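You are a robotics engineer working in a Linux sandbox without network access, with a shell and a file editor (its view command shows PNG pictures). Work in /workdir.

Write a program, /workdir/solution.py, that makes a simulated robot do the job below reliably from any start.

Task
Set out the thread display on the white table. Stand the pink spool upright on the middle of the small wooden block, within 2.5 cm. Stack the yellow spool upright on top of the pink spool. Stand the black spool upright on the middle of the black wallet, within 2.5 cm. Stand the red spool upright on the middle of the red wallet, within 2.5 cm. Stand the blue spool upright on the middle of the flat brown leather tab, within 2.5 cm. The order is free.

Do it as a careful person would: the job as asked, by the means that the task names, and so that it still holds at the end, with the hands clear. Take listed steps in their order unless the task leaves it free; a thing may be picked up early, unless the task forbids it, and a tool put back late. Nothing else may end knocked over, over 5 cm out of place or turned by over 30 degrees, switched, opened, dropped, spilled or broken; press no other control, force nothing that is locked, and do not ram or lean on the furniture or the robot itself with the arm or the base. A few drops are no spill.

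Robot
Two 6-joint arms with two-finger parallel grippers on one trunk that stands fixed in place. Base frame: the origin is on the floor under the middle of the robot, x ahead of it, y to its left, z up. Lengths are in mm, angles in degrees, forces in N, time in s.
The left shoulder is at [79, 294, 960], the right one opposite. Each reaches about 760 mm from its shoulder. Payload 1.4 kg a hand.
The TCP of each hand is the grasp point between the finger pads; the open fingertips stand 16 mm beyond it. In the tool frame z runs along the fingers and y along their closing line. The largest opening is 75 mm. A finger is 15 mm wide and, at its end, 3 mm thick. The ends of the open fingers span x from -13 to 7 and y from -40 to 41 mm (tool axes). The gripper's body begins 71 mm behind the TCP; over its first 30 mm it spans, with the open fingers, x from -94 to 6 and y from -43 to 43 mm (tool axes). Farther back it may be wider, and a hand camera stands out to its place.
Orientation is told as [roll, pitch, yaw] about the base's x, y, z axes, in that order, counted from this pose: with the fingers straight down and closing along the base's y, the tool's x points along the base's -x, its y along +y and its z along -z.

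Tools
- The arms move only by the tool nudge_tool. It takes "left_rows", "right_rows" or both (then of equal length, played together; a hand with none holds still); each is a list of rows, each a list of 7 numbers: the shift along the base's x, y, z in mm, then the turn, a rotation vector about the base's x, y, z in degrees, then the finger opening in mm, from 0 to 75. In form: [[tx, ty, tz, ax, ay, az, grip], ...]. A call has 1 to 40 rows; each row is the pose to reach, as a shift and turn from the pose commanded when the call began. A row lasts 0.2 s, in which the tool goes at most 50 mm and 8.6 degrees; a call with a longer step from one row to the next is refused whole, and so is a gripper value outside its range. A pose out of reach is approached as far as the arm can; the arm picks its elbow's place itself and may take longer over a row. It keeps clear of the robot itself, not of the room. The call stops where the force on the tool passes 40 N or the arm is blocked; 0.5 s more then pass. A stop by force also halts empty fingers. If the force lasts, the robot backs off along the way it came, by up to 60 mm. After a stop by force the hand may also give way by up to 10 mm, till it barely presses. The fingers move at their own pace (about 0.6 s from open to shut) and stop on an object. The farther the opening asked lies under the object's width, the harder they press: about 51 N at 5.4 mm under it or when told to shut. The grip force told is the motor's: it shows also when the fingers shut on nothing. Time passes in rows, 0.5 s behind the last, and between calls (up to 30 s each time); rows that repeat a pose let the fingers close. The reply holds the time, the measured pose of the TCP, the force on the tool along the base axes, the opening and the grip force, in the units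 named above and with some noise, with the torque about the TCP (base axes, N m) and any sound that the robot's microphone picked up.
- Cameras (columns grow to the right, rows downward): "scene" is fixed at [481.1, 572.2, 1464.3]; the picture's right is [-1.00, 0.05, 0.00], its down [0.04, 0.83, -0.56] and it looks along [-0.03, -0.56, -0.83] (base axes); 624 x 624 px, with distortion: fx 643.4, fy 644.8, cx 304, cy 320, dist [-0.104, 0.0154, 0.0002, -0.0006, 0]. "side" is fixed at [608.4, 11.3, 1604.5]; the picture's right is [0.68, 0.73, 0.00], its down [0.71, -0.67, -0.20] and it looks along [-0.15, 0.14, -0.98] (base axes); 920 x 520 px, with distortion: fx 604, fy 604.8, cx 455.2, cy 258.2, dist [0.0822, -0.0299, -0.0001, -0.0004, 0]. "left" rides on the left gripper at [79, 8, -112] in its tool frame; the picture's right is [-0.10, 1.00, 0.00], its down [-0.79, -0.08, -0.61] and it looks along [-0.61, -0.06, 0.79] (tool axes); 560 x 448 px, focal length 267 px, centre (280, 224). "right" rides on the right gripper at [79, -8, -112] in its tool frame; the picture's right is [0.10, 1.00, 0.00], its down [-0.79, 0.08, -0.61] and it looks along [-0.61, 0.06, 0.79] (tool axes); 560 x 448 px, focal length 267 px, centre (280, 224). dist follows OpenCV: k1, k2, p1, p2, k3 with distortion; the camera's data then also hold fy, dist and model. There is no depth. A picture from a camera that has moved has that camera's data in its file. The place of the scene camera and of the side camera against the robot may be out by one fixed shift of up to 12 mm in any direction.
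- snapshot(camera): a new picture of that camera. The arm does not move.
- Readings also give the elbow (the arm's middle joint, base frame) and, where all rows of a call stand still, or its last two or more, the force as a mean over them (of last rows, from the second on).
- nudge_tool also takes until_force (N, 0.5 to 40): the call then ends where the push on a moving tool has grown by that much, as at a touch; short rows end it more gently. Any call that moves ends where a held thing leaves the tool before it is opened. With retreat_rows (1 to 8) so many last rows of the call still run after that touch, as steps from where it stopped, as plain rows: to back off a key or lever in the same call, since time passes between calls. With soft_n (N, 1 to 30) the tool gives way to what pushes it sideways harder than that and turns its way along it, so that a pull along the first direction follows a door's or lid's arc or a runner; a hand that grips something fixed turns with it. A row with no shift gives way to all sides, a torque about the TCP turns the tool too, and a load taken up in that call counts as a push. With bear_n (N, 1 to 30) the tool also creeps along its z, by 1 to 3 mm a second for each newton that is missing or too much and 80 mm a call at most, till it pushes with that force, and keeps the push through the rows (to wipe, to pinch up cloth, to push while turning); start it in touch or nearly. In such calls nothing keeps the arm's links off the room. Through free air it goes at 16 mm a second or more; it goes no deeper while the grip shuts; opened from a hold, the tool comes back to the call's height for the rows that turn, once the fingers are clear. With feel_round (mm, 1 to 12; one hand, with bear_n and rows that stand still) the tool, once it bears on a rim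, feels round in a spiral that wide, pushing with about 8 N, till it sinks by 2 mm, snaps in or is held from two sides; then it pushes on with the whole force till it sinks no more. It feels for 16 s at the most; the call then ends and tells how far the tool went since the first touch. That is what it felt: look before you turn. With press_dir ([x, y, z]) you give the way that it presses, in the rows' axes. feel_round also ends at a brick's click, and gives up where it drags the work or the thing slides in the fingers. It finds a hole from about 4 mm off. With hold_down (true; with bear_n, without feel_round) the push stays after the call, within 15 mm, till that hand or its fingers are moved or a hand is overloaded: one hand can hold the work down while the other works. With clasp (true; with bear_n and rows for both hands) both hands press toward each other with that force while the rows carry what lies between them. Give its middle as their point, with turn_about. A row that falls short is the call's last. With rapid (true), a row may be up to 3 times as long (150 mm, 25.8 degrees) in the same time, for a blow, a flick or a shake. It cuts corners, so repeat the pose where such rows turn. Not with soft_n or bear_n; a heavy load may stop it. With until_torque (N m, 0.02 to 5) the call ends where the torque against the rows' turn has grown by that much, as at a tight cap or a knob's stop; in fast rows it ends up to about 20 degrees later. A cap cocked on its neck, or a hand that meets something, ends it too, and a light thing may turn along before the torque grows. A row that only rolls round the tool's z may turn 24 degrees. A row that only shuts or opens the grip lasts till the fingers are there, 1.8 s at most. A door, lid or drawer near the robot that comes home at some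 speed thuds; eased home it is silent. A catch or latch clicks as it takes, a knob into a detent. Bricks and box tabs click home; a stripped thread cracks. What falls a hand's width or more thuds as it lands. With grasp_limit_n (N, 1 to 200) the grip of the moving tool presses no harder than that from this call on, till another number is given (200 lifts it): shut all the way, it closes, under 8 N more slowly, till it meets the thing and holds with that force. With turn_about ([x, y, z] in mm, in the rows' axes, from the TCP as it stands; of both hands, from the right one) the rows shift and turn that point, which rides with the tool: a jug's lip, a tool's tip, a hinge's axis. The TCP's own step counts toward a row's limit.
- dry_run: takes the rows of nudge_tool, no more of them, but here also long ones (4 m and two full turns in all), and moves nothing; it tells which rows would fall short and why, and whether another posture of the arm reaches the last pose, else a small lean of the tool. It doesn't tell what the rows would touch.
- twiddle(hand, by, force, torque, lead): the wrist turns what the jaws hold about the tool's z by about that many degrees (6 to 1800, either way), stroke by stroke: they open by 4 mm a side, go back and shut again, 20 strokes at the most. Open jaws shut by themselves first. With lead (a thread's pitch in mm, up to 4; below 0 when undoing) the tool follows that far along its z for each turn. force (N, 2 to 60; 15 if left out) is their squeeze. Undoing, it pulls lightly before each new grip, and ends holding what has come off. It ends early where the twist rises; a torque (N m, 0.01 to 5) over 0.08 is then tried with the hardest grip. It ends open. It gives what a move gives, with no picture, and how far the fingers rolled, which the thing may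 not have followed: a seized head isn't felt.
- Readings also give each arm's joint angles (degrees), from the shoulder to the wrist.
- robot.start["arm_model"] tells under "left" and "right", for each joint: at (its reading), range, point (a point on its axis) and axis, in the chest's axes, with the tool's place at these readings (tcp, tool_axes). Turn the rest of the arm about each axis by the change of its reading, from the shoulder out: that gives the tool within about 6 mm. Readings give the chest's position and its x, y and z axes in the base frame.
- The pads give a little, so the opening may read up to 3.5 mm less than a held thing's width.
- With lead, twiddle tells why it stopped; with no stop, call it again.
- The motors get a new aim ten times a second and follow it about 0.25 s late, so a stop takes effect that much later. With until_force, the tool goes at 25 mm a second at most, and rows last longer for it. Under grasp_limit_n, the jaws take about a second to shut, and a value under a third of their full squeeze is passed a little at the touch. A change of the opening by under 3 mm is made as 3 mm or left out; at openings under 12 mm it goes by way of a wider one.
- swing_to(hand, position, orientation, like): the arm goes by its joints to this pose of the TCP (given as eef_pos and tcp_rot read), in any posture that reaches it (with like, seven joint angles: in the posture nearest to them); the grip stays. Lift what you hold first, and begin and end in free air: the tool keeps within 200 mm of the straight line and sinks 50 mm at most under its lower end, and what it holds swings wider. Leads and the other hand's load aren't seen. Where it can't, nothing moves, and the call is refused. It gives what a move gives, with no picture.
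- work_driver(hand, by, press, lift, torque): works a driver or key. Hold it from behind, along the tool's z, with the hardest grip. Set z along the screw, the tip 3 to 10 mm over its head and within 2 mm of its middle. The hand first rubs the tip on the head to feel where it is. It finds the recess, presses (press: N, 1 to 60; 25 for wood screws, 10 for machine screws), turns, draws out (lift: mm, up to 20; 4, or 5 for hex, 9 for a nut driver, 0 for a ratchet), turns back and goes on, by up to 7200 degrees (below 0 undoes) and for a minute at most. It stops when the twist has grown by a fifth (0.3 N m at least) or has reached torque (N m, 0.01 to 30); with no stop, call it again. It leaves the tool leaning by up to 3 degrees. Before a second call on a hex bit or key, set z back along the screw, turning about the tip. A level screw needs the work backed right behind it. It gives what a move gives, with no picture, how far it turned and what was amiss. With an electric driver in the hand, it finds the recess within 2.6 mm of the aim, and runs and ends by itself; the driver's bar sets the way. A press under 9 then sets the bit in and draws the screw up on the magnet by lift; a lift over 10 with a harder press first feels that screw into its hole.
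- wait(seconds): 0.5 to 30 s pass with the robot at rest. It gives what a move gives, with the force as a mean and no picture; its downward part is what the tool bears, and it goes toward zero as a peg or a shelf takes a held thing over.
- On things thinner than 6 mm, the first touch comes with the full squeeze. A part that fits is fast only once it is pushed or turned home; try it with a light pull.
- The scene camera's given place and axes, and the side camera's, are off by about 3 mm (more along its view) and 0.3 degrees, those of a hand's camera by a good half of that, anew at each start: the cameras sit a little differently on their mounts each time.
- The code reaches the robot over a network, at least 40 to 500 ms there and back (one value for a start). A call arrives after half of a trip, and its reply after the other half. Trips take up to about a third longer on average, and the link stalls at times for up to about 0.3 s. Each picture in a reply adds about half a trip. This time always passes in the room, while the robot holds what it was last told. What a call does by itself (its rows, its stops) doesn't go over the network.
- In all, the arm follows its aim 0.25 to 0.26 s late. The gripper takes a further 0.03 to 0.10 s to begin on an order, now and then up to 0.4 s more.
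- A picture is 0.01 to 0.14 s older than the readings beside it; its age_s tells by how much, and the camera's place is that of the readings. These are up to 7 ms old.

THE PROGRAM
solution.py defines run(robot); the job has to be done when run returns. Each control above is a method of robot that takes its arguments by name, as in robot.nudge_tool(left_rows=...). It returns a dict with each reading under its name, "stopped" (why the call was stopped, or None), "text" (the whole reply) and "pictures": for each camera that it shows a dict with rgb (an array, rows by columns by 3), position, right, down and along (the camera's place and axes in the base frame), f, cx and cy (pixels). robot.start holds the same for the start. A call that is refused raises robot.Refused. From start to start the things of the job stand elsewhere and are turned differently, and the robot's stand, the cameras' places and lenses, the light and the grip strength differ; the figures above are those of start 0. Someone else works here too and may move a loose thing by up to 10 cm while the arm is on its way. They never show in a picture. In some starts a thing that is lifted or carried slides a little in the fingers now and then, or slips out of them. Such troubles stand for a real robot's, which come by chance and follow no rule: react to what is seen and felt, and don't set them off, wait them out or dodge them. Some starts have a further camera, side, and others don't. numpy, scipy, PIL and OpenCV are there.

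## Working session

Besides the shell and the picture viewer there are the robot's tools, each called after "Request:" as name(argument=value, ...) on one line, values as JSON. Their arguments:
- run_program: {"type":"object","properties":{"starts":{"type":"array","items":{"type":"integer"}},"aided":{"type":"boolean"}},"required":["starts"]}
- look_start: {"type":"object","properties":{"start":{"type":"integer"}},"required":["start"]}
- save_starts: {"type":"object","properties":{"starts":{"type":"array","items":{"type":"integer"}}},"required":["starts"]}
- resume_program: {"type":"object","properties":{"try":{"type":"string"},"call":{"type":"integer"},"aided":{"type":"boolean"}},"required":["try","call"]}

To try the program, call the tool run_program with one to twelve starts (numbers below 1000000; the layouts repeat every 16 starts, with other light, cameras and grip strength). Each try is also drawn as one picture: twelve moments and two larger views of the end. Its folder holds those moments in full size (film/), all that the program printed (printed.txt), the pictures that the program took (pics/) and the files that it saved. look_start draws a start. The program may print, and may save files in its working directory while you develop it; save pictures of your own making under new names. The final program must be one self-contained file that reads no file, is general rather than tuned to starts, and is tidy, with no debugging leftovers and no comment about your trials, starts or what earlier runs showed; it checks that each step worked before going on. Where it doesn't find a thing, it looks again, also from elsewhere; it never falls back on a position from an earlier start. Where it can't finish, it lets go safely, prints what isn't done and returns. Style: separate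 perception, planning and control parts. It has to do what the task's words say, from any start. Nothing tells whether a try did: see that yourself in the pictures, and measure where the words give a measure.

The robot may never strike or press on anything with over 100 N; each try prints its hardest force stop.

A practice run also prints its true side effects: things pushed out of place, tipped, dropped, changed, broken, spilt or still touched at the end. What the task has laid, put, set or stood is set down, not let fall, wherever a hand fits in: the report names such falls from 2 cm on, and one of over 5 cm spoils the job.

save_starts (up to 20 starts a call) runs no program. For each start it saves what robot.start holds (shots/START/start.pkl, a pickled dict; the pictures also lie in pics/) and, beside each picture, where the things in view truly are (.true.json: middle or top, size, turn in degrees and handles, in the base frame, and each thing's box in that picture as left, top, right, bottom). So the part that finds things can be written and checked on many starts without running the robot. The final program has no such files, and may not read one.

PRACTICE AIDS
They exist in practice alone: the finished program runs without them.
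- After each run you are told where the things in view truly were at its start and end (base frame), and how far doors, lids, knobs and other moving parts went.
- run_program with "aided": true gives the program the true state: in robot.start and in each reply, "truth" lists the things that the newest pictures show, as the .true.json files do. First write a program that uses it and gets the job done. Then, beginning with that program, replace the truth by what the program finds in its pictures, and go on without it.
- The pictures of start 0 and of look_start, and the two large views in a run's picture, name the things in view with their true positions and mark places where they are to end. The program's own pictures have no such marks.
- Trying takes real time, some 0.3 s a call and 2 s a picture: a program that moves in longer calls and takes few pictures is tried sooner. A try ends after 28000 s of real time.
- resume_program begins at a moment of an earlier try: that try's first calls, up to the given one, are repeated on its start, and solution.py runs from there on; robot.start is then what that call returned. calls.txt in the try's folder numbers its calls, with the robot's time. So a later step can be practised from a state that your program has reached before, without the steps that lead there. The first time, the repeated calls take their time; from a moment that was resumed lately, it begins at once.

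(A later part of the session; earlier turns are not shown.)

View /tmp/m.png

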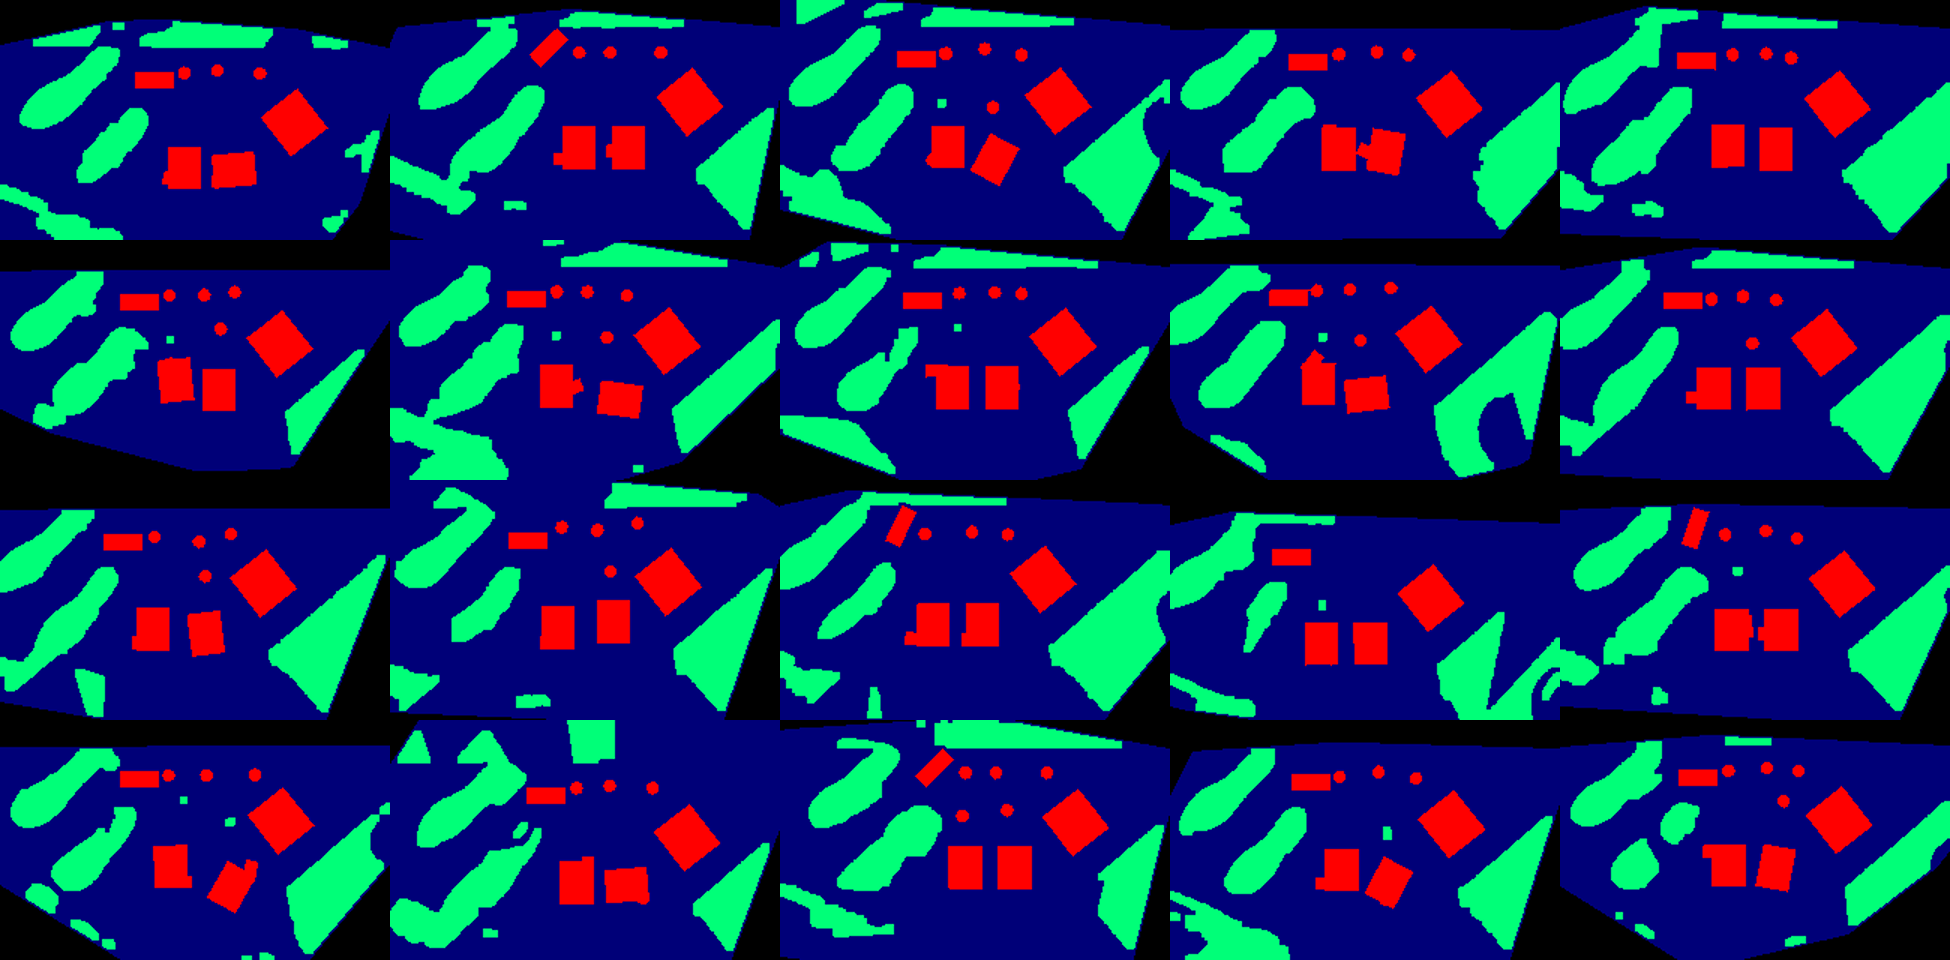

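```bash
cd /workdir; ls; ls dev; wc -l dev/*.py; cat dev/p1_base.py
```

```text
dev
pics
runs
shots
solution.py
start0
an1.py
an2.py
an3.py
col.py
data.py
kin.py
mont.py
p1_base.py
p2_perc.py
proto.py
t1.py
truecam.py
   22 dev/an1.py
   36 dev/an2.py
   14 dev/an3.py
   32 dev/col.py
   24 dev/data.py
   52 dev/kin.py
   14 dev/mont.py
  233 dev/p1_base.py
  634 dev/p2_perc.py
  160 dev/proto.py
   23 dev/t1.py
   40 dev/truecam.py
 1284 total
"""Sets out the thread display: five spools onto a block, two wallets and a leather tab.

Perception fits shape models of the things to the pictures and, with them, corrects the places of
the cameras and the readings of the arms. Planning chooses a hand and a grasp that reach both ends
of a move with room to spare. Control carries the move out and checks each step by sight and grip.

Lengths are in mm and angles in radians. Poses are 4 x 4 matrices in the table frame: the base
frame raised to the table top. A thing's origin is the middle of its foot.
"""
import itertools
from collections import namedtuple

import cv2
import numpy as np
from scipy.spatial.transform import Rotation

SIDES = ("left", "right")
GOALS = {"red spool": "red wallet", "black spool": "black wallet", "blue spool": "leather tab",
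         "pink spool": "wooden block", "yellow spool": "pink spool"}
GOAL_RADIUS = 20.0
STACK_RADIUS = 8.0
TABLE_GUESS = 650.0
WORK_AREA = np.array([[280.0, -520.0], [920.0, 520.0]])
DEGREE = np.pi / 180
UP = np.array([0.0, 0.0, 1.0])
FINGERS_DOWN = np.diag([-1.0, 1.0, -1.0])


# ==================================================================================================
# Geometry: poses, the arms and the shapes of the things
# ==================================================================================================

def unit(vectors):
    return vectors / (np.linalg.norm(vectors, axis=-1, keepdims=True) + 1e-12)


def ramp(values, zero_at, one_at):
    return np.clip((values - zero_at) / (one_at - zero_at), 0, 1)


def turn(rotation_vectors):
    return Rotation.from_rotvec(rotation_vectors).as_matrix()


def about(axis, angles):
    """Rotation matrices about the x (0), y (1) or z (2) axis."""
    return turn(np.multiply.outer(angles, np.eye(3)[axis]))


def make_pose(position=(0, 0, 0), axes=np.eye(3)):
    position = np.asarray(position, float)
    pose = np.zeros(np.broadcast_shapes(position.shape[:-1], axes.shape[:-2]) + (4, 4))
    pose[..., :3, :3], pose[..., :3, 3], pose[..., 3, 3] = axes, position, 1
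    return pose


def place_points(pose, points):
    return points @ np.swapaxes(pose[..., :3, :3], -1, -2) + pose[..., None, :3, 3]


def displaced(pose, step):
    """The pose shifted by step[:3] and turned about its own origin by step[3:]."""
    return make_pose(pose[..., :3, 3] + step[..., :3], turn(step[..., 3:]) @ pose[..., :3, :3])


def displacement(start, end):
    """The step that takes start to end."""
    rotation = end[..., :3, :3] @ np.swapaxes(start[..., :3, :3], -1, -2)
    return np.concatenate([end[..., :3, 3] - start[..., :3, 3],
                           Rotation.from_matrix(rotation).as_rotvec()], axis=-1)


def raised(pose, height):
    return make_pose(height * UP) @ pose


def tilt(pose):
    return np.arccos(np.clip(pose[2, 2], -1, 1))


def corners(xs, ys, zs):
    return np.array(list(itertools.product(xs, ys, zs)), float)


def hand_parts(side, opening):
    """Convex parts of a hand in the tool frame: the two fingers first, then body, wrist, camera."""
    gap, across = opening / 2, 9 if side == "left" else -9
    finger = np.vstack([corners([-11, 5], [gap, gap + 3], [16]),
                        corners([-50, 6], [gap, gap + 26], [-66])])
    camera = corners(*[[-12, 12]] * 3) @ about(1, -38 * DEGREE).T + [87.5, across, -123]
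    return [finger, finger * [1, -1, 1],
            corners([-94, 6], [-gap - 26, gap + 26], [-101, -66]),
            corners([-94, -45], [-gap - 15, gap + 15], [-66, -50]),
            corners([-115, -14], [-35, 35], [-230, -101]),
            corners([-15, 80], [across - 5, across + 5], [-135, -120]),
            camera]


class Chain:
    """The six turning joints of an arm, in the base frame; works on many postures at once."""

    MOVING = [0, 1, 3, 4, 5, 6]
    STRAIGHTEST_ELBOW = 20 * DEGREE

    def __init__(self, start, side):
        model = start["arm_model"][side]
        chest = make_pose(start["chest position"], np.array(start["chest axes"]).T)
        self.zero = np.radians(model["at"])[self.MOVING]
        self.low, self.high = np.radians(model["range"])[self.MOVING].T
        self.low[2] = max(self.low[2], self.STRAIGHTEST_ELBOW)
        self.points = place_points(chest, np.array(model["point"]))[self.MOVING]
        self.axes = unit(np.array(model["axis"])[self.MOVING] @ chest[:3, :3].T)
        tool_axes = Rotation.from_matrix(np.array(model["tool_axes"]).T).as_matrix()
        self.tool = chest @ make_pose(model["tcp"], tool_axes)

    def forward(self, joints):
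        """The tool's pose, and a point on and the direction of each joint's axis."""
        link = np.broadcast_to(np.eye(4), joints.shape[:-1] + (4, 4))
        points, axes = [], []
        for k, (point, axis) in enumerate(zip(self.points, self.axes)):
            points.append(link[..., :3, :3] @ point + link[..., :3, 3])
            axes.append(link[..., :3, :3] @ axis)
            rotation = turn(np.multiply.outer(joints[..., k] - self.zero[k], axis))
            link = link @ make_pose(point - rotation @ point, rotation)
        return link @ self.tool, np.stack(points, -2), np.stack(axes, -2)

    def inverse(self, poses, seed, limits=True):
        """Joint angles for the poses, and by how much they fall short."""
        joints = np.broadcast_to(seed, poses.shape[:-2] + (6,)).copy()
        lever = np.array([1, 1, 1, 200, 200, 200])
        for _ in range(30):
            tool, points, axes = self.forward(joints)
            error = displacement(tool, poses) * lever
            slopes = np.concatenate([np.cross(axes, tool[..., None, :3, 3] - points), axes], -1) * lever
            normal = slopes @ np.swapaxes(slopes, -1, -2) + 20 * np.eye(6)
            step = np.linalg.solve(normal, slopes @ error[..., None])[..., 0]
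            step /= np.maximum(1, np.abs(step).max(-1, keepdims=True) / 0.35)
            before, joints = joints, joints + step
            if limits:
                joints = np.clip(joints, self.low, self.high)
            if np.abs(joints - before).max() < 1e-4:
                break
        return joints, np.linalg.norm(error, axis=-1)

    def bearing(self, point):
        """The direction from the shoulder to a point, about the vertical."""
        return np.arctan2(point[..., 1] - self.points[0, 1], point[..., 0] - self.points[0, 0])


class Spool:
    """A cylinder of coloured thread between two white flanges."""

    radius, thread_radius, height, flange = 15.0, 14.0, 56.0, 3.8
    roughness = 0.2

    def __init__(self, paint):
        self.paint = paint
        angles = np.linspace(0, 2 * np.pi, 16, endpoint=False)
        rim = self.radius * np.stack([np.cos(angles), np.sin(angles), 0 * angles], 1)
        self.hull = np.vstack([rim, rim + self.height * UP])

    def distance(self, points):
        outside = np.stack([np.hypot(points[..., 0], points[..., 1]) - self.radius,
                            np.abs(points[..., 2] - self.height / 2) - self.height / 2], -1)
        return np.linalg.norm(np.maximum(outside, 0), axis=-1) + np.minimum(outside.max(-1), 0)

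    def outline(self, eye):
        """Points round the thread as seen from eye, in order, with tangents and outward directions."""
        reach = max(np.hypot(eye[0], eye[1]), self.radius + 1)
        bearing, limb = np.arctan2(eye[1], eye[0]), np.arccos(self.thread_radius / reach)
        overhang = np.sqrt(self.radius ** 2 - self.thread_radius ** 2) / reach
        low = self.flange + 1.5 + overhang * max(0, -eye[2])
        high = self.height - self.flange - 1.5 - overhang * max(0, eye[2] - self.height)
        pieces = []
        for way, level in ((1, self.height - self.flange), (-1, self.flange)):
            radial = about(2, bearing + way * limb * np.linspace(-0.85, 0.85, 9))[:, :, 0]
            radius = self.radius if way * (eye[2] - level) > 0 else self.thread_radius
            pieces.append((level * UP + radius * radial, np.cross(UP, radial), way * UP))
            if high > low:
                radial = about(2, bearing + way * limb)[:, 0]
                levels = np.linspace(low, high, 12)[::-way, None]
                pieces.append((levels * UP + self.thread_radius * radial, UP, radial))
        return [np.vstack(part) for part in zip(*(np.broadcast_arrays(*p) for p in pieces))]

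    def postures(self):
        """Ways of resting on a level surface, each with the thing's middle over the origin."""
        lying = make_pose([-self.height / 2, 0, self.radius], about(1, np.pi / 2))
        return [np.eye(4)] + [make_pose(axes=about(2, k * np.pi / 8)) @ lying for k in range(8)]


class Slab:
    """A box with rounded edges."""

    def __init__(self, paint, size, rounding, roughness):
        self.paint, self.size, self.height = paint, np.array(size, float), size[2]
        self.rounding, self.roughness = rounding, roughness
        self.hull = corners([-0.5, 0.5], [-0.5, 0.5], [0, 1]) * self.size

    def distance(self, points):
        outside = np.abs(points - self.height / 2 * UP) - self.size / 2
        return np.linalg.norm(np.maximum(outside, 0), axis=-1) + np.minimum(outside.max(-1), 0)

    def outline(self, eye):
        """Points on the silhouette as seen from eye, with tangents and outward directions."""
        core, middle, axes = self.size / 2 - self.rounding, self.height / 2 * UP, np.eye(3)
        eye = eye - middle
        pieces = []
        for k, a, b in itertools.product(range(3), (-1, 1), (-1, 1)):
            i, j, count = (k + 1) % 3, (k + 2) % 3, round(core[k] / 4)
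            if count and (a * eye[i] > core[i]) != (b * eye[j] > core[j]):
                edge = a * core[i] * axes[i] + b * core[j] * axes[j]
                outward = unit(np.cross(axes[k], eye - edge))
                outward *= np.sign(outward @ edge)
                along = np.linspace(-0.95, 0.95, count)[:, None] * core[k] * axes[k]
                pieces.append((middle + edge + self.rounding * outward + along, axes[k], outward))
        return [np.vstack(part) for part in zip(*(np.broadcast_arrays(*p) for p in pieces))]

    def postures(self):
        """Ways of resting on a level surface, each with the thing's middle over the origin."""
        return [make_pose(axes=about(2, k * np.pi / 12)) for k in range(12)]


SHAPES = {"wooden block": Slab("wood", (130, 120, 90), 2, 0.6),
          "red wallet": Slab("red", (110, 85, 23), 6, 1.0),
          "black wallet": Slab("black", (110, 85, 23), 6, 1.4),
          "leather tab": Slab("leather", (40, 100, 3), 0, 0.4),
          **{name: Spool(name.split()[0]) for name in GOALS}}


def middle_of(name, pose):
    return pose[..., :3, 3] + SHAPES[name].height / 2 * pose[..., :3, 2]
```

```bash
cd /workdir; cat dev/p2_perc.py
```

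```text
# ==================================================================================================
# Perception
# ==================================================================================================

# Hue and its half range in degrees, least and greatest saturation, least brightness.
PAINTS = {"blue": (221, 15, 0.37, 2, 0.12), "yellow": (44.5, 8, 0.48, 2, 0.25),
          "pink": (-4, 16, 0.14, 0.46, 0.3), "red": (1, 11, 0.42, 2, 0.15),
          "wood": (31.5, 5, 0.48, 2, 0.2), "leather": (22.5, 5, 0.41, 2, 0.15)}
GOOD_MATCH = 0.55
Match = namedtuple("Match", "score seen")


def fill_hull(image, pixels):
    hull = cv2.convexHull(np.round(np.clip(pixels, -3000, 3000) * 8).astype(np.int32))
    cv2.fillConvexPoly(image, hull, 1, cv2.LINE_8, 3)


def sample(image, pixels):
    pixels = pixels.astype(np.float32)
    return cv2.remap(image, pixels[..., 0], pixels[..., 1], cv2.INTER_LINEAR,
                     borderMode=cv2.BORDER_REPLICATE)


def camera_pose(picture):
    axes = np.array([picture["right"], picture["down"], picture["along"]]).T
    return make_pose(picture["position"], Rotation.from_matrix(axes).as_matrix())


class View:
    """One picture with its camera model. Its pose, colours and hidden parts are set by the World."""

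    def __init__(self, camera, picture):
        self.camera, self.raw = camera, picture["rgb"].astype(np.float32)
        self.given = self.pose = camera_pose(picture)
        self.focal = np.array([picture["f"], picture.get("fy", picture["f"])])
        self.centre = np.array([picture["cx"], picture["cy"]]) - 0.5
        self.distortion = picture.get("dist")
        self.size = np.array(self.raw.shape[1::-1])
        self.hidden = np.zeros(self.raw.shape[:2], np.uint8)
        self.joints = self.rgb = self.hsv = None
        self.layers = {}

    @property
    def eye(self):
        return self.pose[:3, 3]

    def depth(self, points):
        return (points - self.eye) @ self.pose[:3, 2]

    def project(self, points):
        local = (points - self.eye) @ self.pose[:3, :3]
        flat = local[..., :2] / np.maximum(local[..., 2:], 5)
        if self.distortion is not None:
            k1, k2, p1, p2, k3 = self.distortion
            x, y = flat[..., 0], flat[..., 1]
            r2 = np.minimum(x * x + y * y, 1.5)
            gain = 1 + r2 * (k1 + r2 * (k2 + r2 * k3))
            flat = np.stack([x * gain + 2 * p1 * x * y + p2 * (r2 + 2 * x * x),
                             y * gain + 2 * p2 * x * y + p1 * (r2 + 2 * y * y)], -1)
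        return flat * self.focal + self.centre

    def slopes(self, points):
        """Pixels moved per mm along each axis, as n x 2 x 3."""
        return np.stack([self.project(points + a / 2) - self.project(points - a / 2)
                         for a in np.eye(3)], -1)

    def at_height(self, pixel, height):
        """The point at that height which shows at the pixel; None if the ray does not get there."""
        aim = np.array(pixel, float)
        for _ in range(4):
            ray = self.pose[:3, :3] @ np.append((aim - self.centre) / self.focal, 1)
            aim += pixel - self.project(self.eye + 100 * ray)
        if ray[2] > -0.05 or height > self.eye[2]:
            return None
        return self.eye + ray * (height - self.eye[2]) / ray[2]

    def inside(self, pixels):
        return ((pixels >= 1) & (pixels <= self.size - 2)).all(-1)

    def white_level(self):
        """The colour of the lit table top, from the bright part of the area before the robot."""
        spots = corners(np.arange(400, 800, 8), np.arange(-280, 280, 8), [0])
        pixels = self.project(spots)
        pixels = pixels[self.inside(pixels)].astype(int)
        colours = self.raw[pixels[:, 1], pixels[:, 0]] if len(pixels) > 200 else self.raw.reshape(-1, 3)
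        brightness = colours.mean(1)
        level = np.percentile(brightness, 90)
        bright = colours[brightness > 0.6 * level]
        bright = bright[bright.max(1) <= max(249, np.percentile(bright.max(1), 10))]
        return level * np.median(bright / bright.mean(1, keepdims=True), axis=0)

    def balance(self, white):
        self.rgb = (self.raw / white).astype(np.float32)
        self.hsv = cv2.cvtColor(cv2.GaussianBlur(self.rgb, (0, 0), 0.7), cv2.COLOR_RGB2HSV)

    def layer(self, paint):
        """How much each pixel looks like the paint, from 0 to 1."""
        if paint not in self.layers:
            hue, saturation, value = cv2.split(self.hsv)
            if paint == "black":
                likeness = ramp(value, 0.42, 0.30) * ramp(saturation * value, 0.12, 0.07)
            elif paint == "white":
                likeness = ramp(value, 0.28, 0.40) * ramp(saturation, 0.32, 0.18)
            else:
                middle, spread, palest, richest, darkest = PAINTS[paint]
                likeness = (ramp(np.abs((hue - middle + 180) % 360 - 180), 1.25 * spread, 0.8 * spread)
                            * ramp(saturation, 0.85 * palest, 1.15 * palest)
                            * ramp(saturation, 1.1 * richest, 0.9 * richest)
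                            * ramp(value, 0.7 * darkest, darkest))
            self.layers[paint] = likeness.astype(np.float32)
        return self.layers[paint]

    def cover(self, mask, points):
        """Marks the picture of a convex body in the mask."""
        if self.depth(points).max() > 15:
            fill_hull(mask, self.project(points))

    def shows(self, name, pose):
        """Whether the thing would lie before the camera and at least partly in the picture."""
        hull = place_points(pose, SHAPES[name].hull)
        pixels = self.project(hull)
        return (self.depth(hull).min() > 25 and (pixels.max(0) > 0).all()
                and (pixels.min(0) < self.size).all())

    def outline(self, name, pose):
        """The thing's outline as points in space, their pixels, and outward normals in the picture."""
        points, tangents, outward = SHAPES[name].outline(pose[:3, :3].T @ (self.eye - pose[:3, 3]))
        points = place_points(pose, points)
        pixels = self.project(points)
        along, away = (self.project(points + 0.1 * d @ pose[:3, :3].T) - pixels for d in (tangents, outward))
        normals = unit(along)[:, ::-1] * [1, -1]
        return points, pixels, normals * np.sign((normals * away).sum(1, keepdims=True))


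def match_region(view, name, pose, hidden, radius):
    """Scores the thing's coloured region at each shift up to radius, as maps of score and share seen."""
    shape = SHAPES[name]
    outline, hull = view.outline(name, pose)[1], view.project(place_points(pose, shape.hull))
    rim = int(np.clip(0.12 * np.ptp(hull, axis=0).min(), 3, 8))
    low = np.floor(np.maximum(hull.min(0), -radius - 60)).astype(int) - rim - 1
    high = np.ceil(np.minimum(hull.max(0), view.size + radius + 60)).astype(int) + rim + 2
    body, painted = np.zeros((2, *(high - low)[::-1]), np.uint8)
    if isinstance(shape, Spool):
        fill_hull(body, hull - low)
        cv2.fillPoly(painted, [np.round((outline - low) * 8).astype(np.int32)], 1, cv2.LINE_8, 3)
        body |= painted
    else:
        fill_hull(painted, outline - low)
        body = painted
    around = cv2.dilate(body, np.ones((2 * rim + 1,) * 2, np.uint8)) - body
    thinned = cv2.erode(painted, np.ones((3, 3), np.uint8))
    painted, flanges = (thinned if thinned.sum() > 0.4 * painted.sum() else painted), body - painted

    def window(image):
        shift = np.float32([[1, 0, radius - low[0]], [0, 1, radius - low[1]]])
        return cv2.warpAffine(image, shift, tuple(map(int, high - low + 2 * radius)), flags=cv2.INTER_NEAREST)

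    visible = window(1 - hidden).astype(np.float32)

    def mean_over(region, paint, if_unseen):
        region = region.astype(np.float32)
        area = cv2.matchTemplate(visible, region, cv2.TM_CCORR)
        total = cv2.matchTemplate(window(view.layer(paint)) * visible, region, cv2.TM_CCORR)
        doubt = 2 + 0.02 * region.sum()
        return (total + doubt * if_unseen) / (area + doubt), area

    inner, area = mean_over(painted, shape.paint, 0.5)
    score = inner - 0.8 * mean_over(around, shape.paint, 0.2)[0]
    if isinstance(shape, Spool):
        score *= 0.3 + 0.7 * ramp(mean_over(flanges, "white", 0.6)[0], 0.1, 0.6)
    return score, np.clip(area / max(painted.sum(), 90), 0, 1)


def best_shift(view, name, pose, hidden, radius):
    """The shift in the picture at which the thing matches best, and that match."""
    score, seen = match_region(view, name, pose, hidden, radius)
    merit = (score - 0.3) * ramp(seen, 0, 0.6)
    row, column = np.unravel_index(merit.argmax(), merit.shape)
    return np.array([column, row]) - radius, Match(score[row, column], seen[row, column])


def find_edges(view, name, pose, hidden, reach):
    """Seeks the paint's edge across the outline; gives outline points, normals and edge pixels."""
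    points, pixels, normals = view.outline(name, pose)
    offsets = np.arange(-reach - 4, reach + 4.1, 0.5)
    probes = pixels[:, None] + offsets[:, None] * normals[:, None]
    sideways = (normals[:, ::-1] * [1, -1])[:, None]
    colour = sum(sample(view.rgb, probes + k * sideways) for k in (-1, 0, 1)) / 3
    paint = sample(view.layer(SHAPES[name].paint), probes)
    blocked = (sample(hidden, probes) > 0) | ~view.inside(probes)
    spots, rows = np.arange(8, len(offsets) - 8), np.arange(len(points))
    drop = sum(paint[:, spots - k] - paint[:, spots + k] for k in (3, 4, 5, 6)) / 4
    drop *= ~(blocked[:, spots - 4] | blocked[:, spots] | blocked[:, spots + 4])
    sharpness = np.linalg.norm(colour[:, spots + 1] - colour[:, spots - 1], axis=2)
    best = (np.maximum(drop, 0) * np.sqrt(sharpness) * (1 - 0.3 * (offsets[spots] / reach) ** 2)).argmax(1)
    profile = colour[rows[:, None], spots[best, None] + np.arange(-5, 6)]
    inner, contrast = profile[:, :3].mean(1), profile[:, -3:].mean(1) - profile[:, :3].mean(1)
    strength = (contrast ** 2).sum(1) + 1e-9
    beyond = np.clip(((profile[:, 1:-1] - inner[:, None]) * contrast[:, None]).sum(2) / strength[:, None], 0, 1)
    edges = pixels + (offsets[spots[best]] + 0.5 * (4.5 - beyond.sum(1)))[:, None] * normals
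    found = (drop[rows, best] > 0.45) & (strength > 0.01)
    return points[found], normals[found], edges[found]


def edge_terms(view, name, pose, hidden, reach):
    """Weighted equations rows @ step = misses for a step of the thing that puts it on its edges."""
    points, normals, edges = find_edges(view, name, pose, hidden, reach)
    misses = ((edges - view.project(points)) * normals).sum(1)
    pull = (normals[:, :, None] * view.slopes(points)).sum(1)
    noise = 0.45 + SHAPES[name].roughness * view.focal[0] / view.depth(points)
    weights = np.sqrt(min(1, 16 / max(len(points), 1)) / (1 + (misses / np.maximum(noise, reach / 3)) ** 2)) / noise
    return np.hstack([pull, np.cross(points - pose[:3, 3], pull)]) * weights[:, None], misses * weights


def fit_alone(view, name, pose, hidden, freedom, radius):
    """Fits one thing in a view whose pose is taken as known; freedom's columns are its likely steps."""
    shift = best_shift(view, name, pose, hidden, radius)[0]
    rows = view.slopes(middle_of(name, pose)) @ freedom[:3] / 2
    amounts = np.linalg.solve(rows.T @ rows + np.eye(freedom.shape[1]), rows.T @ shift / 2)
    for reach in (8, 6, 4, 3, 2, 2):
        rows, misses = edge_terms(view, name, displaced(pose, freedom @ amounts), hidden, reach)
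        rows = rows @ freedom
        amounts = amounts + np.linalg.solve(rows.T @ rows + np.eye(len(amounts)), rows.T @ misses - amounts)
    pose = displaced(pose, freedom @ amounts)
    return pose, best_shift(view, name, pose, hidden, 1)[1] if view.shows(name, pose) else Match(0, 0)


class World:
    """Where things, cameras and hands truly are: one Gaussian estimate, updated picture by picture.

    It holds the table's height, a correction of each fixed camera, for each arm the errors of its
    joint readings and of its tool, and for each thing a step from the pose where it was first seen.
    """

    JOINT_PLAY = 0.2 * DEGREE

    def __init__(self, start):
        self.chains = {side: Chain(start, side) for side in SIDES}
        self.fixed_cameras = [camera for camera in start["pictures"] if camera not in SIDES]
        spreads = {"table": [20.0]}
        spreads.update({camera: [6] * 3 + [0.3 * DEGREE] * 3 for camera in self.fixed_cameras})
        spreads.update({side: [*np.radians([1, 1.5, 2, 3, 2, 3]), 4, 4, 4, *[DEGREE] * 3] for side in SIDES})
        spreads.update({name: [1] * 6 for name in SHAPES})
        ends = np.cumsum([len(spread) for spread in spreads.values()])
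        self.slots = {key: np.arange(end - len(spreads[key]), end) for key, end in zip(spreads, ends)}
        self.mean = np.zeros(ends[-1])
        self.covariance = np.diag(np.concatenate(list(spreads.values())) ** 2)
        self.anchors, self.whites, self.held = {}, {}, {}
        self.joints = {side: chain.zero for side, chain in self.chains.items()}
        self.last_viewed = dict(self.joints)
        self.play, self.openings = dict.fromkeys(SIDES, 0.0), {}
        self.mounts = {side: np.linalg.inv(read_pose(start, side)) @ camera_pose(start["pictures"][side])
                       for side in SIDES}
        self.clutter = Clutter()
        self.take_readings(start)

    # ---- the hands

    def take_readings(self, reply):
        for side in SIDES:
            self._read_arm(side, read_pose(reply, side))
            self.openings[side] = reply[side + "_grip_width"]

    def _read_arm(self, side, pose):
        joints = self.chains[side].inverse(pose, self.joints[side], limits=False)[0]
        self.play[side] = np.clip(self.play[side] + joints[0] - self.joints[side][0],
                                  -self.JOINT_PLAY, self.JOINT_PLAY)
        self.joints[side] = joints

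    def _arm_errors(self, side, state):
        """Joint errors, and the transforms that go before and after the chain to give the true tool."""
        errors = state[self.slots[side]]
        return (errors[:6] - self.play[side] * np.eye(6)[0],
                make_pose(-(TABLE_GUESS + state[0]) * UP), displaced(np.eye(4), errors[6:]))

    def tool(self, side, joints=None, state=None):
        """The tool's true pose at these joint readings, by default the present ones."""
        offsets, before, after = self._arm_errors(side, self.mean if state is None else state)
        return before @ self.chains[side].forward((self.joints[side] if joints is None else joints) + offsets)[0] @ after

    def joints_for(self, side, poses, seed=None):
        """The joint readings that put the tool truly at the poses, and by how much they fall short."""
        offsets, before, after = self._arm_errors(side, self.mean)
        chain = self.chains[side]
        joints, short = chain.inverse(np.linalg.inv(before) @ poses @ np.linalg.inv(after),
                                      (self.joints[side] if seed is None else seed) + offsets)
        return joints - offsets, short
< truncated lines 288-355 >
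... 3)))
        if not own:
            links = self.links(side, self.joints[side])
            for ends in (links[:2], links[1:]):
                view.cover(view.hidden, (ends[:, None] + corners(*[[-38, 38]] * 3)).reshape(-1, 3))
            if side in self.held:
                self._hide_load(view, side)

    def _hide_load(self, view, side):
        name, in_hand = self.held[side]
        hull = (SHAPES[name].hull[:, None] + corners(*[[-1, 1]] * 3)).reshape(-1, 3)
        view.cover(view.hidden, place_points(self.tool(side) @ in_hand, hull))

    def _camera(self, view, state):
        if view.camera in SIDES:
            return self.tool(view.camera, view.joints, state) @ self.mounts[view.camera]
        return raised(displaced(view.given, state[self.slots[view.camera]]), -TABLE_GUESS - state[0])

    def _camera_slopes(self, view):
        """The camera's step for each element of the state, as 6 x n."""
        slopes = np.zeros((6, len(self.mean)))
        for k in [0, *self.slots[view.camera]]:
            moved = self._camera(view, self.mean + 1e-4 * (np.arange(len(self.mean)) == k))
            slopes[:, k] = displacement(view.pose, moved) / 1e-4
        return slopes

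    def _in_state(self, view, name, rows, camera_slopes):
        """Turns rows on a thing's step into rows on the state, in which the camera moves too."""
        lever = np.cross(self.pose(name)[:3, 3] - view.eye, rows[:, :3])
        result = -np.hstack([rows[:, :3], rows[:, 3:] + lever]) @ camera_slopes
        result[:, self.slots[name]] += rows
        return result

    def hidden_for(self, view, name, pose):
        """Pixels that tell nothing about a thing: what stands before it, or behind it in its colour."""
        hidden, alike, own = view.hidden.copy(), np.zeros_like(view.hidden), np.zeros_like(view.hidden)
        hull = place_points(pose, SHAPES[name].hull)
        for other, other_pose in self.poses().items():
            if other == name:
                continue
            other_hull = place_points(other_pose, SHAPES[other].hull)
            below = other_hull[:, 2].max() < hull[:, 2].min() + 4
            above = other_hull[:, 2].min() > hull[:, 2].max() - 4
            nearer = (np.linalg.norm((middle_of(other, other_pose) - view.eye)[:2])
                      < np.linalg.norm((middle_of(name, pose) - view.eye)[:2]))
            if not below and (above or nearer):
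                view.cover(hidden, other_hull)
            elif SHAPES[other].paint == SHAPES[name].paint:
                view.cover(alike, other_hull)
        view.cover(own, hull)
        return hidden | (alike & (1 - cv2.dilate(own, np.ones((3, 3), np.uint8))))

    def match(self, view, name, pose, radius=1):
        if not view.shows(name, pose):
            return Match(0, 0)
        return best_shift(view, name, pose, self.hidden_for(view, name, pose), radius)[1]

    def absorb(self, view):
        """Updates the estimate from a view; gives for each known thing how well it matches there."""
        prior = self.mean.copy()
        view.pose = self._camera(view, prior)
        names = [name for name, pose in self.poses().items() if view.shows(name, pose)]
        while True:
            self.mean = prior.copy()
            view.pose = self._camera(view, prior)
            information = self._align(view, names, prior)
            matches = {name: self.match(view, name, pose) for name, pose in self.poses().items()}
            doubtful = [name for name in names if matches[name].score < GOOD_MATCH and matches[name].seen > 0.15]
            if not doubtful:
                self.covariance = np.linalg.inv(information)
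                self.covariance = (self.covariance + self.covariance.T) / 2
                return matches
            names = [name for name in names if name not in doubtful]

    def _align(self, view, names, prior):
        """Moves the mean till the named things lie on their edges; gives the information matrix."""
        information = prior_information = np.linalg.inv(self.covariance)
        if not names:
            return information
        camera_slopes = self._camera_slopes(view)

        def solve(rows, misses):
            normal = rows.T @ rows + prior_information
            self.mean = self.mean + np.linalg.solve(normal, rows.T @ misses - prior_information @ (self.mean - prior))
            view.pose = self._camera(view, self.mean)
            return normal

        rows = [self._in_state(view, name, np.hstack([view.slopes(middle_of(name, self.pose(name))),
                                                      np.zeros((2, 3))]), camera_slopes) for name in names]
        spread = np.median([np.sqrt(np.trace(r @ self.covariance @ r.T)) for r in rows])
        radius = int(np.clip(2.5 * spread + 4, 6, 50))
        merit = 0
        for name in names:
            pose = self.pose(name)
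            score, seen = match_region(view, name, pose, self.hidden_for(view, name, pose), radius)
            merit = merit + np.maximum(score, 0) * seen
        merit = cv2.GaussianBlur(merit, (0, 0), 0.5 + radius / 25)
        shift = np.array(np.unravel_index(merit.argmax(), merit.shape))[::-1] - radius
        solve(np.vstack(rows) / 4, np.tile(shift, len(names)) / 4)
        for round_, reach in enumerate((12, 12, 9, 7, 5, 3, 2, 2)):
            if round_ % 3 == 0:
                camera_slopes = self._camera_slopes(view)
                hidden = {name: self.hidden_for(view, name, self.pose(name)) for name in names}
            terms = [(name, *edge_terms(view, name, self.pose(name), hidden[name], min(reach, radius)))
                     for name in names]
            information = solve(np.vstack([self._in_state(view, name, rows, camera_slopes) for name, rows, _ in terms]),
                                np.concatenate([misses for _, _, misses in terms]))
        return information

    def see_load(self, view):
        """Measures how the spool sits in the hand that took this view; gives whether it is there."""
        name, in_hand = self.held[view.camera]
        tool = self.tool(view.camera)
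        pose, axes = tool @ in_hand, tool[:3, :3]
        pivot = np.cross(axes[:, 1], pose[:3, 3] - tool[:3, 3])
        freedom = np.vstack([np.column_stack([axes * [4, 1.5, 4], 4 * DEGREE * pivot, np.zeros((3, 2))]),
                             np.column_stack([np.zeros((3, 3)), 4 * DEGREE * axes[:, 1], DEGREE * axes[:, ::2]])])
        pose, match = fit_alone(view, name, pose, view.hidden, freedom, 20)
        if match.score > 0.4:
            self.held[view.camera] = name, np.linalg.inv(tool) @ pose
        self._hide_load(view, view.camera)
        return match.score > 0.4

    def candidates(self, view, name):
        """The poses at which the thing matches best anywhere in the work area of this view."""
        shape, tile = SHAPES[name], 64
        area, taken = np.zeros_like(view.hidden), view.hidden.copy()
        spots = corners(*[np.linspace(*ends, 12) for ends in WORK_AREA.T], [0, 100])
        view.cover(area, spots[view.depth(spots) > 50])
        levels = {0.0}
        if isinstance(shape, Spool):
            levels |= {round(pose[2, 3] + SHAPES[other].height) for other, pose in self.poses().items()
                       if other != name and (other not in GOALS or other == GOALS[name])}
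        painted = (view.layer(shape.paint) > 0.5) & (area > taken)
        found = []
        for top, left in itertools.product(range(0, view.size[1], tile), range(0, view.size[0], tile)):
            rows, columns = np.nonzero(painted[top:top + tile, left:left + tile])
            if len(rows) < (12 if isinstance(shape, Spool) else 80):
                continue
            pixel = np.array([left + columns.mean(), top + rows.mean()])
            for level, posture in itertools.product(levels, shape.postures()):
                height = level + middle_of(name, posture)[2]
                spot = view.at_height(pixel, height)
                if spot is None or not in_work_area(spot, 60) or not self._near_level(spot, level, name):
                    continue
                pose = make_pose([*spot[:2], level]) @ posture
                if not view.shows(name, pose):
                    continue
                shift, match = best_shift(view, name, pose, view.hidden, tile // 2 + 8)
                spot = view.at_height(pixel + shift, height)
                if (match.score > 0.3 and spot is not None and in_work_area(spot)
                        and self._rests_at(spot, level, name)):
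                    found.append((match.score * ramp(match.seen, 0, 0.6), make_pose([*spot[:2], level]) @ posture))
        chosen = []
        for _, pose in sorted(found, key=lambda entry: -entry[0]):
            if len(chosen) < 4 and not any(np.linalg.norm(middle_of(name, pose) - middle_of(name, other)) < 30
                                           and abs(tilt(pose) - tilt(other)) < 0.5 for other in chosen):
                chosen.append(pose)
        freedom = np.diag([8, 8, 0, 0, 0, 10 * DEGREE])[:, [0, 1, 5]]
        return [fit_alone(view, name, pose, self.hidden_for(view, name, pose), freedom, 6)[0]
                for pose in chosen if view.shows(name, pose)]

    def _near_level(self, spot, level, name):
        """Whether the table, or a top near the spot, has that height."""
        return level == 0 or any(abs(pose[2, 3] + SHAPES[other].height - level) < 1
                                 and np.linalg.norm(pose[:2, 3] - spot[:2]) < 130
                                 for other, pose in self.poses().items() if other != name)

    def _rests_at(self, spot, level, name):
        return name not in GOALS or abs(self.surface_at(spot, but=name)[0] - level) < 5

    def search(self, name, views):
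        """Looks for a thing all over the views and takes the pose that they support best, if any."""
        self.forget(name)
        best, best_support = None, 0.1
        for pose in [pose for view in views for pose in self.candidates(view, name)]:
            matches = [self.match(view, name, pose, self._tolerance(view, pose)) for view in views]
            if support(matches) > best_support:
                best, best_support = pose, support(matches)
        if best is not None:
            self.put(name, best, 6)

    def _tolerance(self, view, pose):
        """By how many pixels a thing may be off in a view through the camera's own uncertainty."""
        slopes = view.slopes(pose[:3, 3])
        rows = np.hstack([slopes, np.cross(pose[:3, 3] - view.eye, slopes)]) @ self._camera_slopes(view)
        return int(np.clip(3 + np.sqrt(np.trace(rows @ self.covariance @ rows.T)), 4, 20))

    def survey(self, views):
        """Checks all things against the views and searches for those that are not where they were."""
        carried = [name for name, _ in self.held.values()]
        if not self.anchors:
            for name in SHAPES:
                self.search(name, [view for view in views if view.camera not in SIDES])
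        for name in self.anchors:
            self.loosen(name, 3)
        for _ in range(2):
            matches = [self.absorb(view) for view in views]
            lost = [name for name in SHAPES if name not in carried and (
                name not in self.anchors or support([match[name] for match in matches]) < 0.1)]
            for name in lost:
                self.forget(name)
            for name in lost:
                self.search(name, views)
            if not any(name in self.anchors for name in lost):
                break
        self.clutter.update(views, self.poses())


def support(matches):
    """The weight of evidence for a pose from its matches in several views."""
    return sum((match.score - GOOD_MATCH) * ramp(match.seen, 0.15, 0.7) for match in matches)


def in_work_area(point, margin=0):
    return ((point[:2] > WORK_AREA[0] - margin) & (point[:2] < WORK_AREA[1] + margin)).all()


def read_pose(reply, side):
    """The tool's pose in the base frame as the motors tell it."""
    axes = Rotation.from_euler("xyz", reply[side + "_tcp_rot"], degrees=True).as_matrix()
    return make_pose(reply[side + "_eef_pos"], axes @ FINGERS_DOWN)


class Clutter:
    """A map of the table top: where it is bare, and where unknown things stand."""

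    CELL, HEIGHT = 4.0, 95.0

    def __init__(self):
        xs, ys = (np.arange(*ends, self.CELL) for ends in WORK_AREA.T)
        self.spots = corners(xs, ys, [0]).reshape(len(xs), len(ys), 3)
        self.gaps = np.full(self.spots.shape[:2], 1000, np.float32)
        self.inland = np.zeros(self.spots.shape[:2], np.float32)

    def update(self, views, poses):
        bare, covered = np.zeros((2, *self.gaps.shape), bool)
        for view in views:
            known = view.hidden.copy()
            for name, pose in poses.items():
                view.cover(known, place_points(pose, SHAPES[name].hull))
            pixels = view.project(self.spots)
            seen = view.inside(pixels) & (view.depth(self.spots) > 50) & (sample(known, pixels) == 0)
            table = sample(self._table_pixels(view), pixels) > 0
            bare |= seen & table
            covered |= seen & ~table
        for name, pose in poses.items():
            bare |= SHAPES[name].distance(place_points(np.linalg.inv(pose), self.spots + UP)) < 12
        bare = cv2.morphologyEx(bare.astype(np.uint8), cv2.MORPH_OPEN, np.ones((3, 3), np.uint8))
        top = np.zeros_like(bare)
        if bare.any():
            fill_hull(top, np.argwhere(bare)[:, ::-1])
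        self.inland = self.CELL * cv2.distanceTransform(top, cv2.DIST_L2, 5)
        blocked = (covered & (bare == 0) & (self.inland > 6)).astype(np.uint8)
        blocked = cv2.morphologyEx(blocked, cv2.MORPH_OPEN, np.ones((5, 5), np.uint8))
        self.gaps = np.minimum(self.CELL * cv2.distanceTransform(1 - blocked, cv2.DIST_L2, 5), 1000)

    @staticmethod
    def _table_pixels(view):
        """Pale, smooth regions that reach the brightness of the white top somewhere."""
        _, saturation, value = cv2.split(cv2.cvtColor(cv2.GaussianBlur(view.rgb, (0, 0), 1.2), cv2.COLOR_RGB2HSV))
        slope = np.hypot(*np.gradient(np.log(value + 0.02)))
        smooth = ((saturation < 0.2) & (value > 0.4) & (slope < 0.03)).astype(np.uint8)
        count, labels = cv2.connectedComponents(smooth, connectivity=4)
        white = np.bincount(labels[value > 0.85], minlength=count) > 150
        white[0] = False
        return cv2.dilate(white[labels].astype(np.uint8), np.ones((5, 5), np.uint8))

    def _look_up(self, layer, points):
        cells = np.round((points[..., :2] - WORK_AREA[0]) / self.CELL).astype(int)
        cells = np.clip(cells, 0, np.array(layer.shape) - 1)
        return layer[cells[..., 0], cells[..., 1]]

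    def distance(self, points):
        return np.hypot(self._look_up(self.gaps, points), np.maximum(points[..., 2] - self.HEIGHT, 0))

    def from_edge(self, points):
        return self._look_up(self.inland, points)
```

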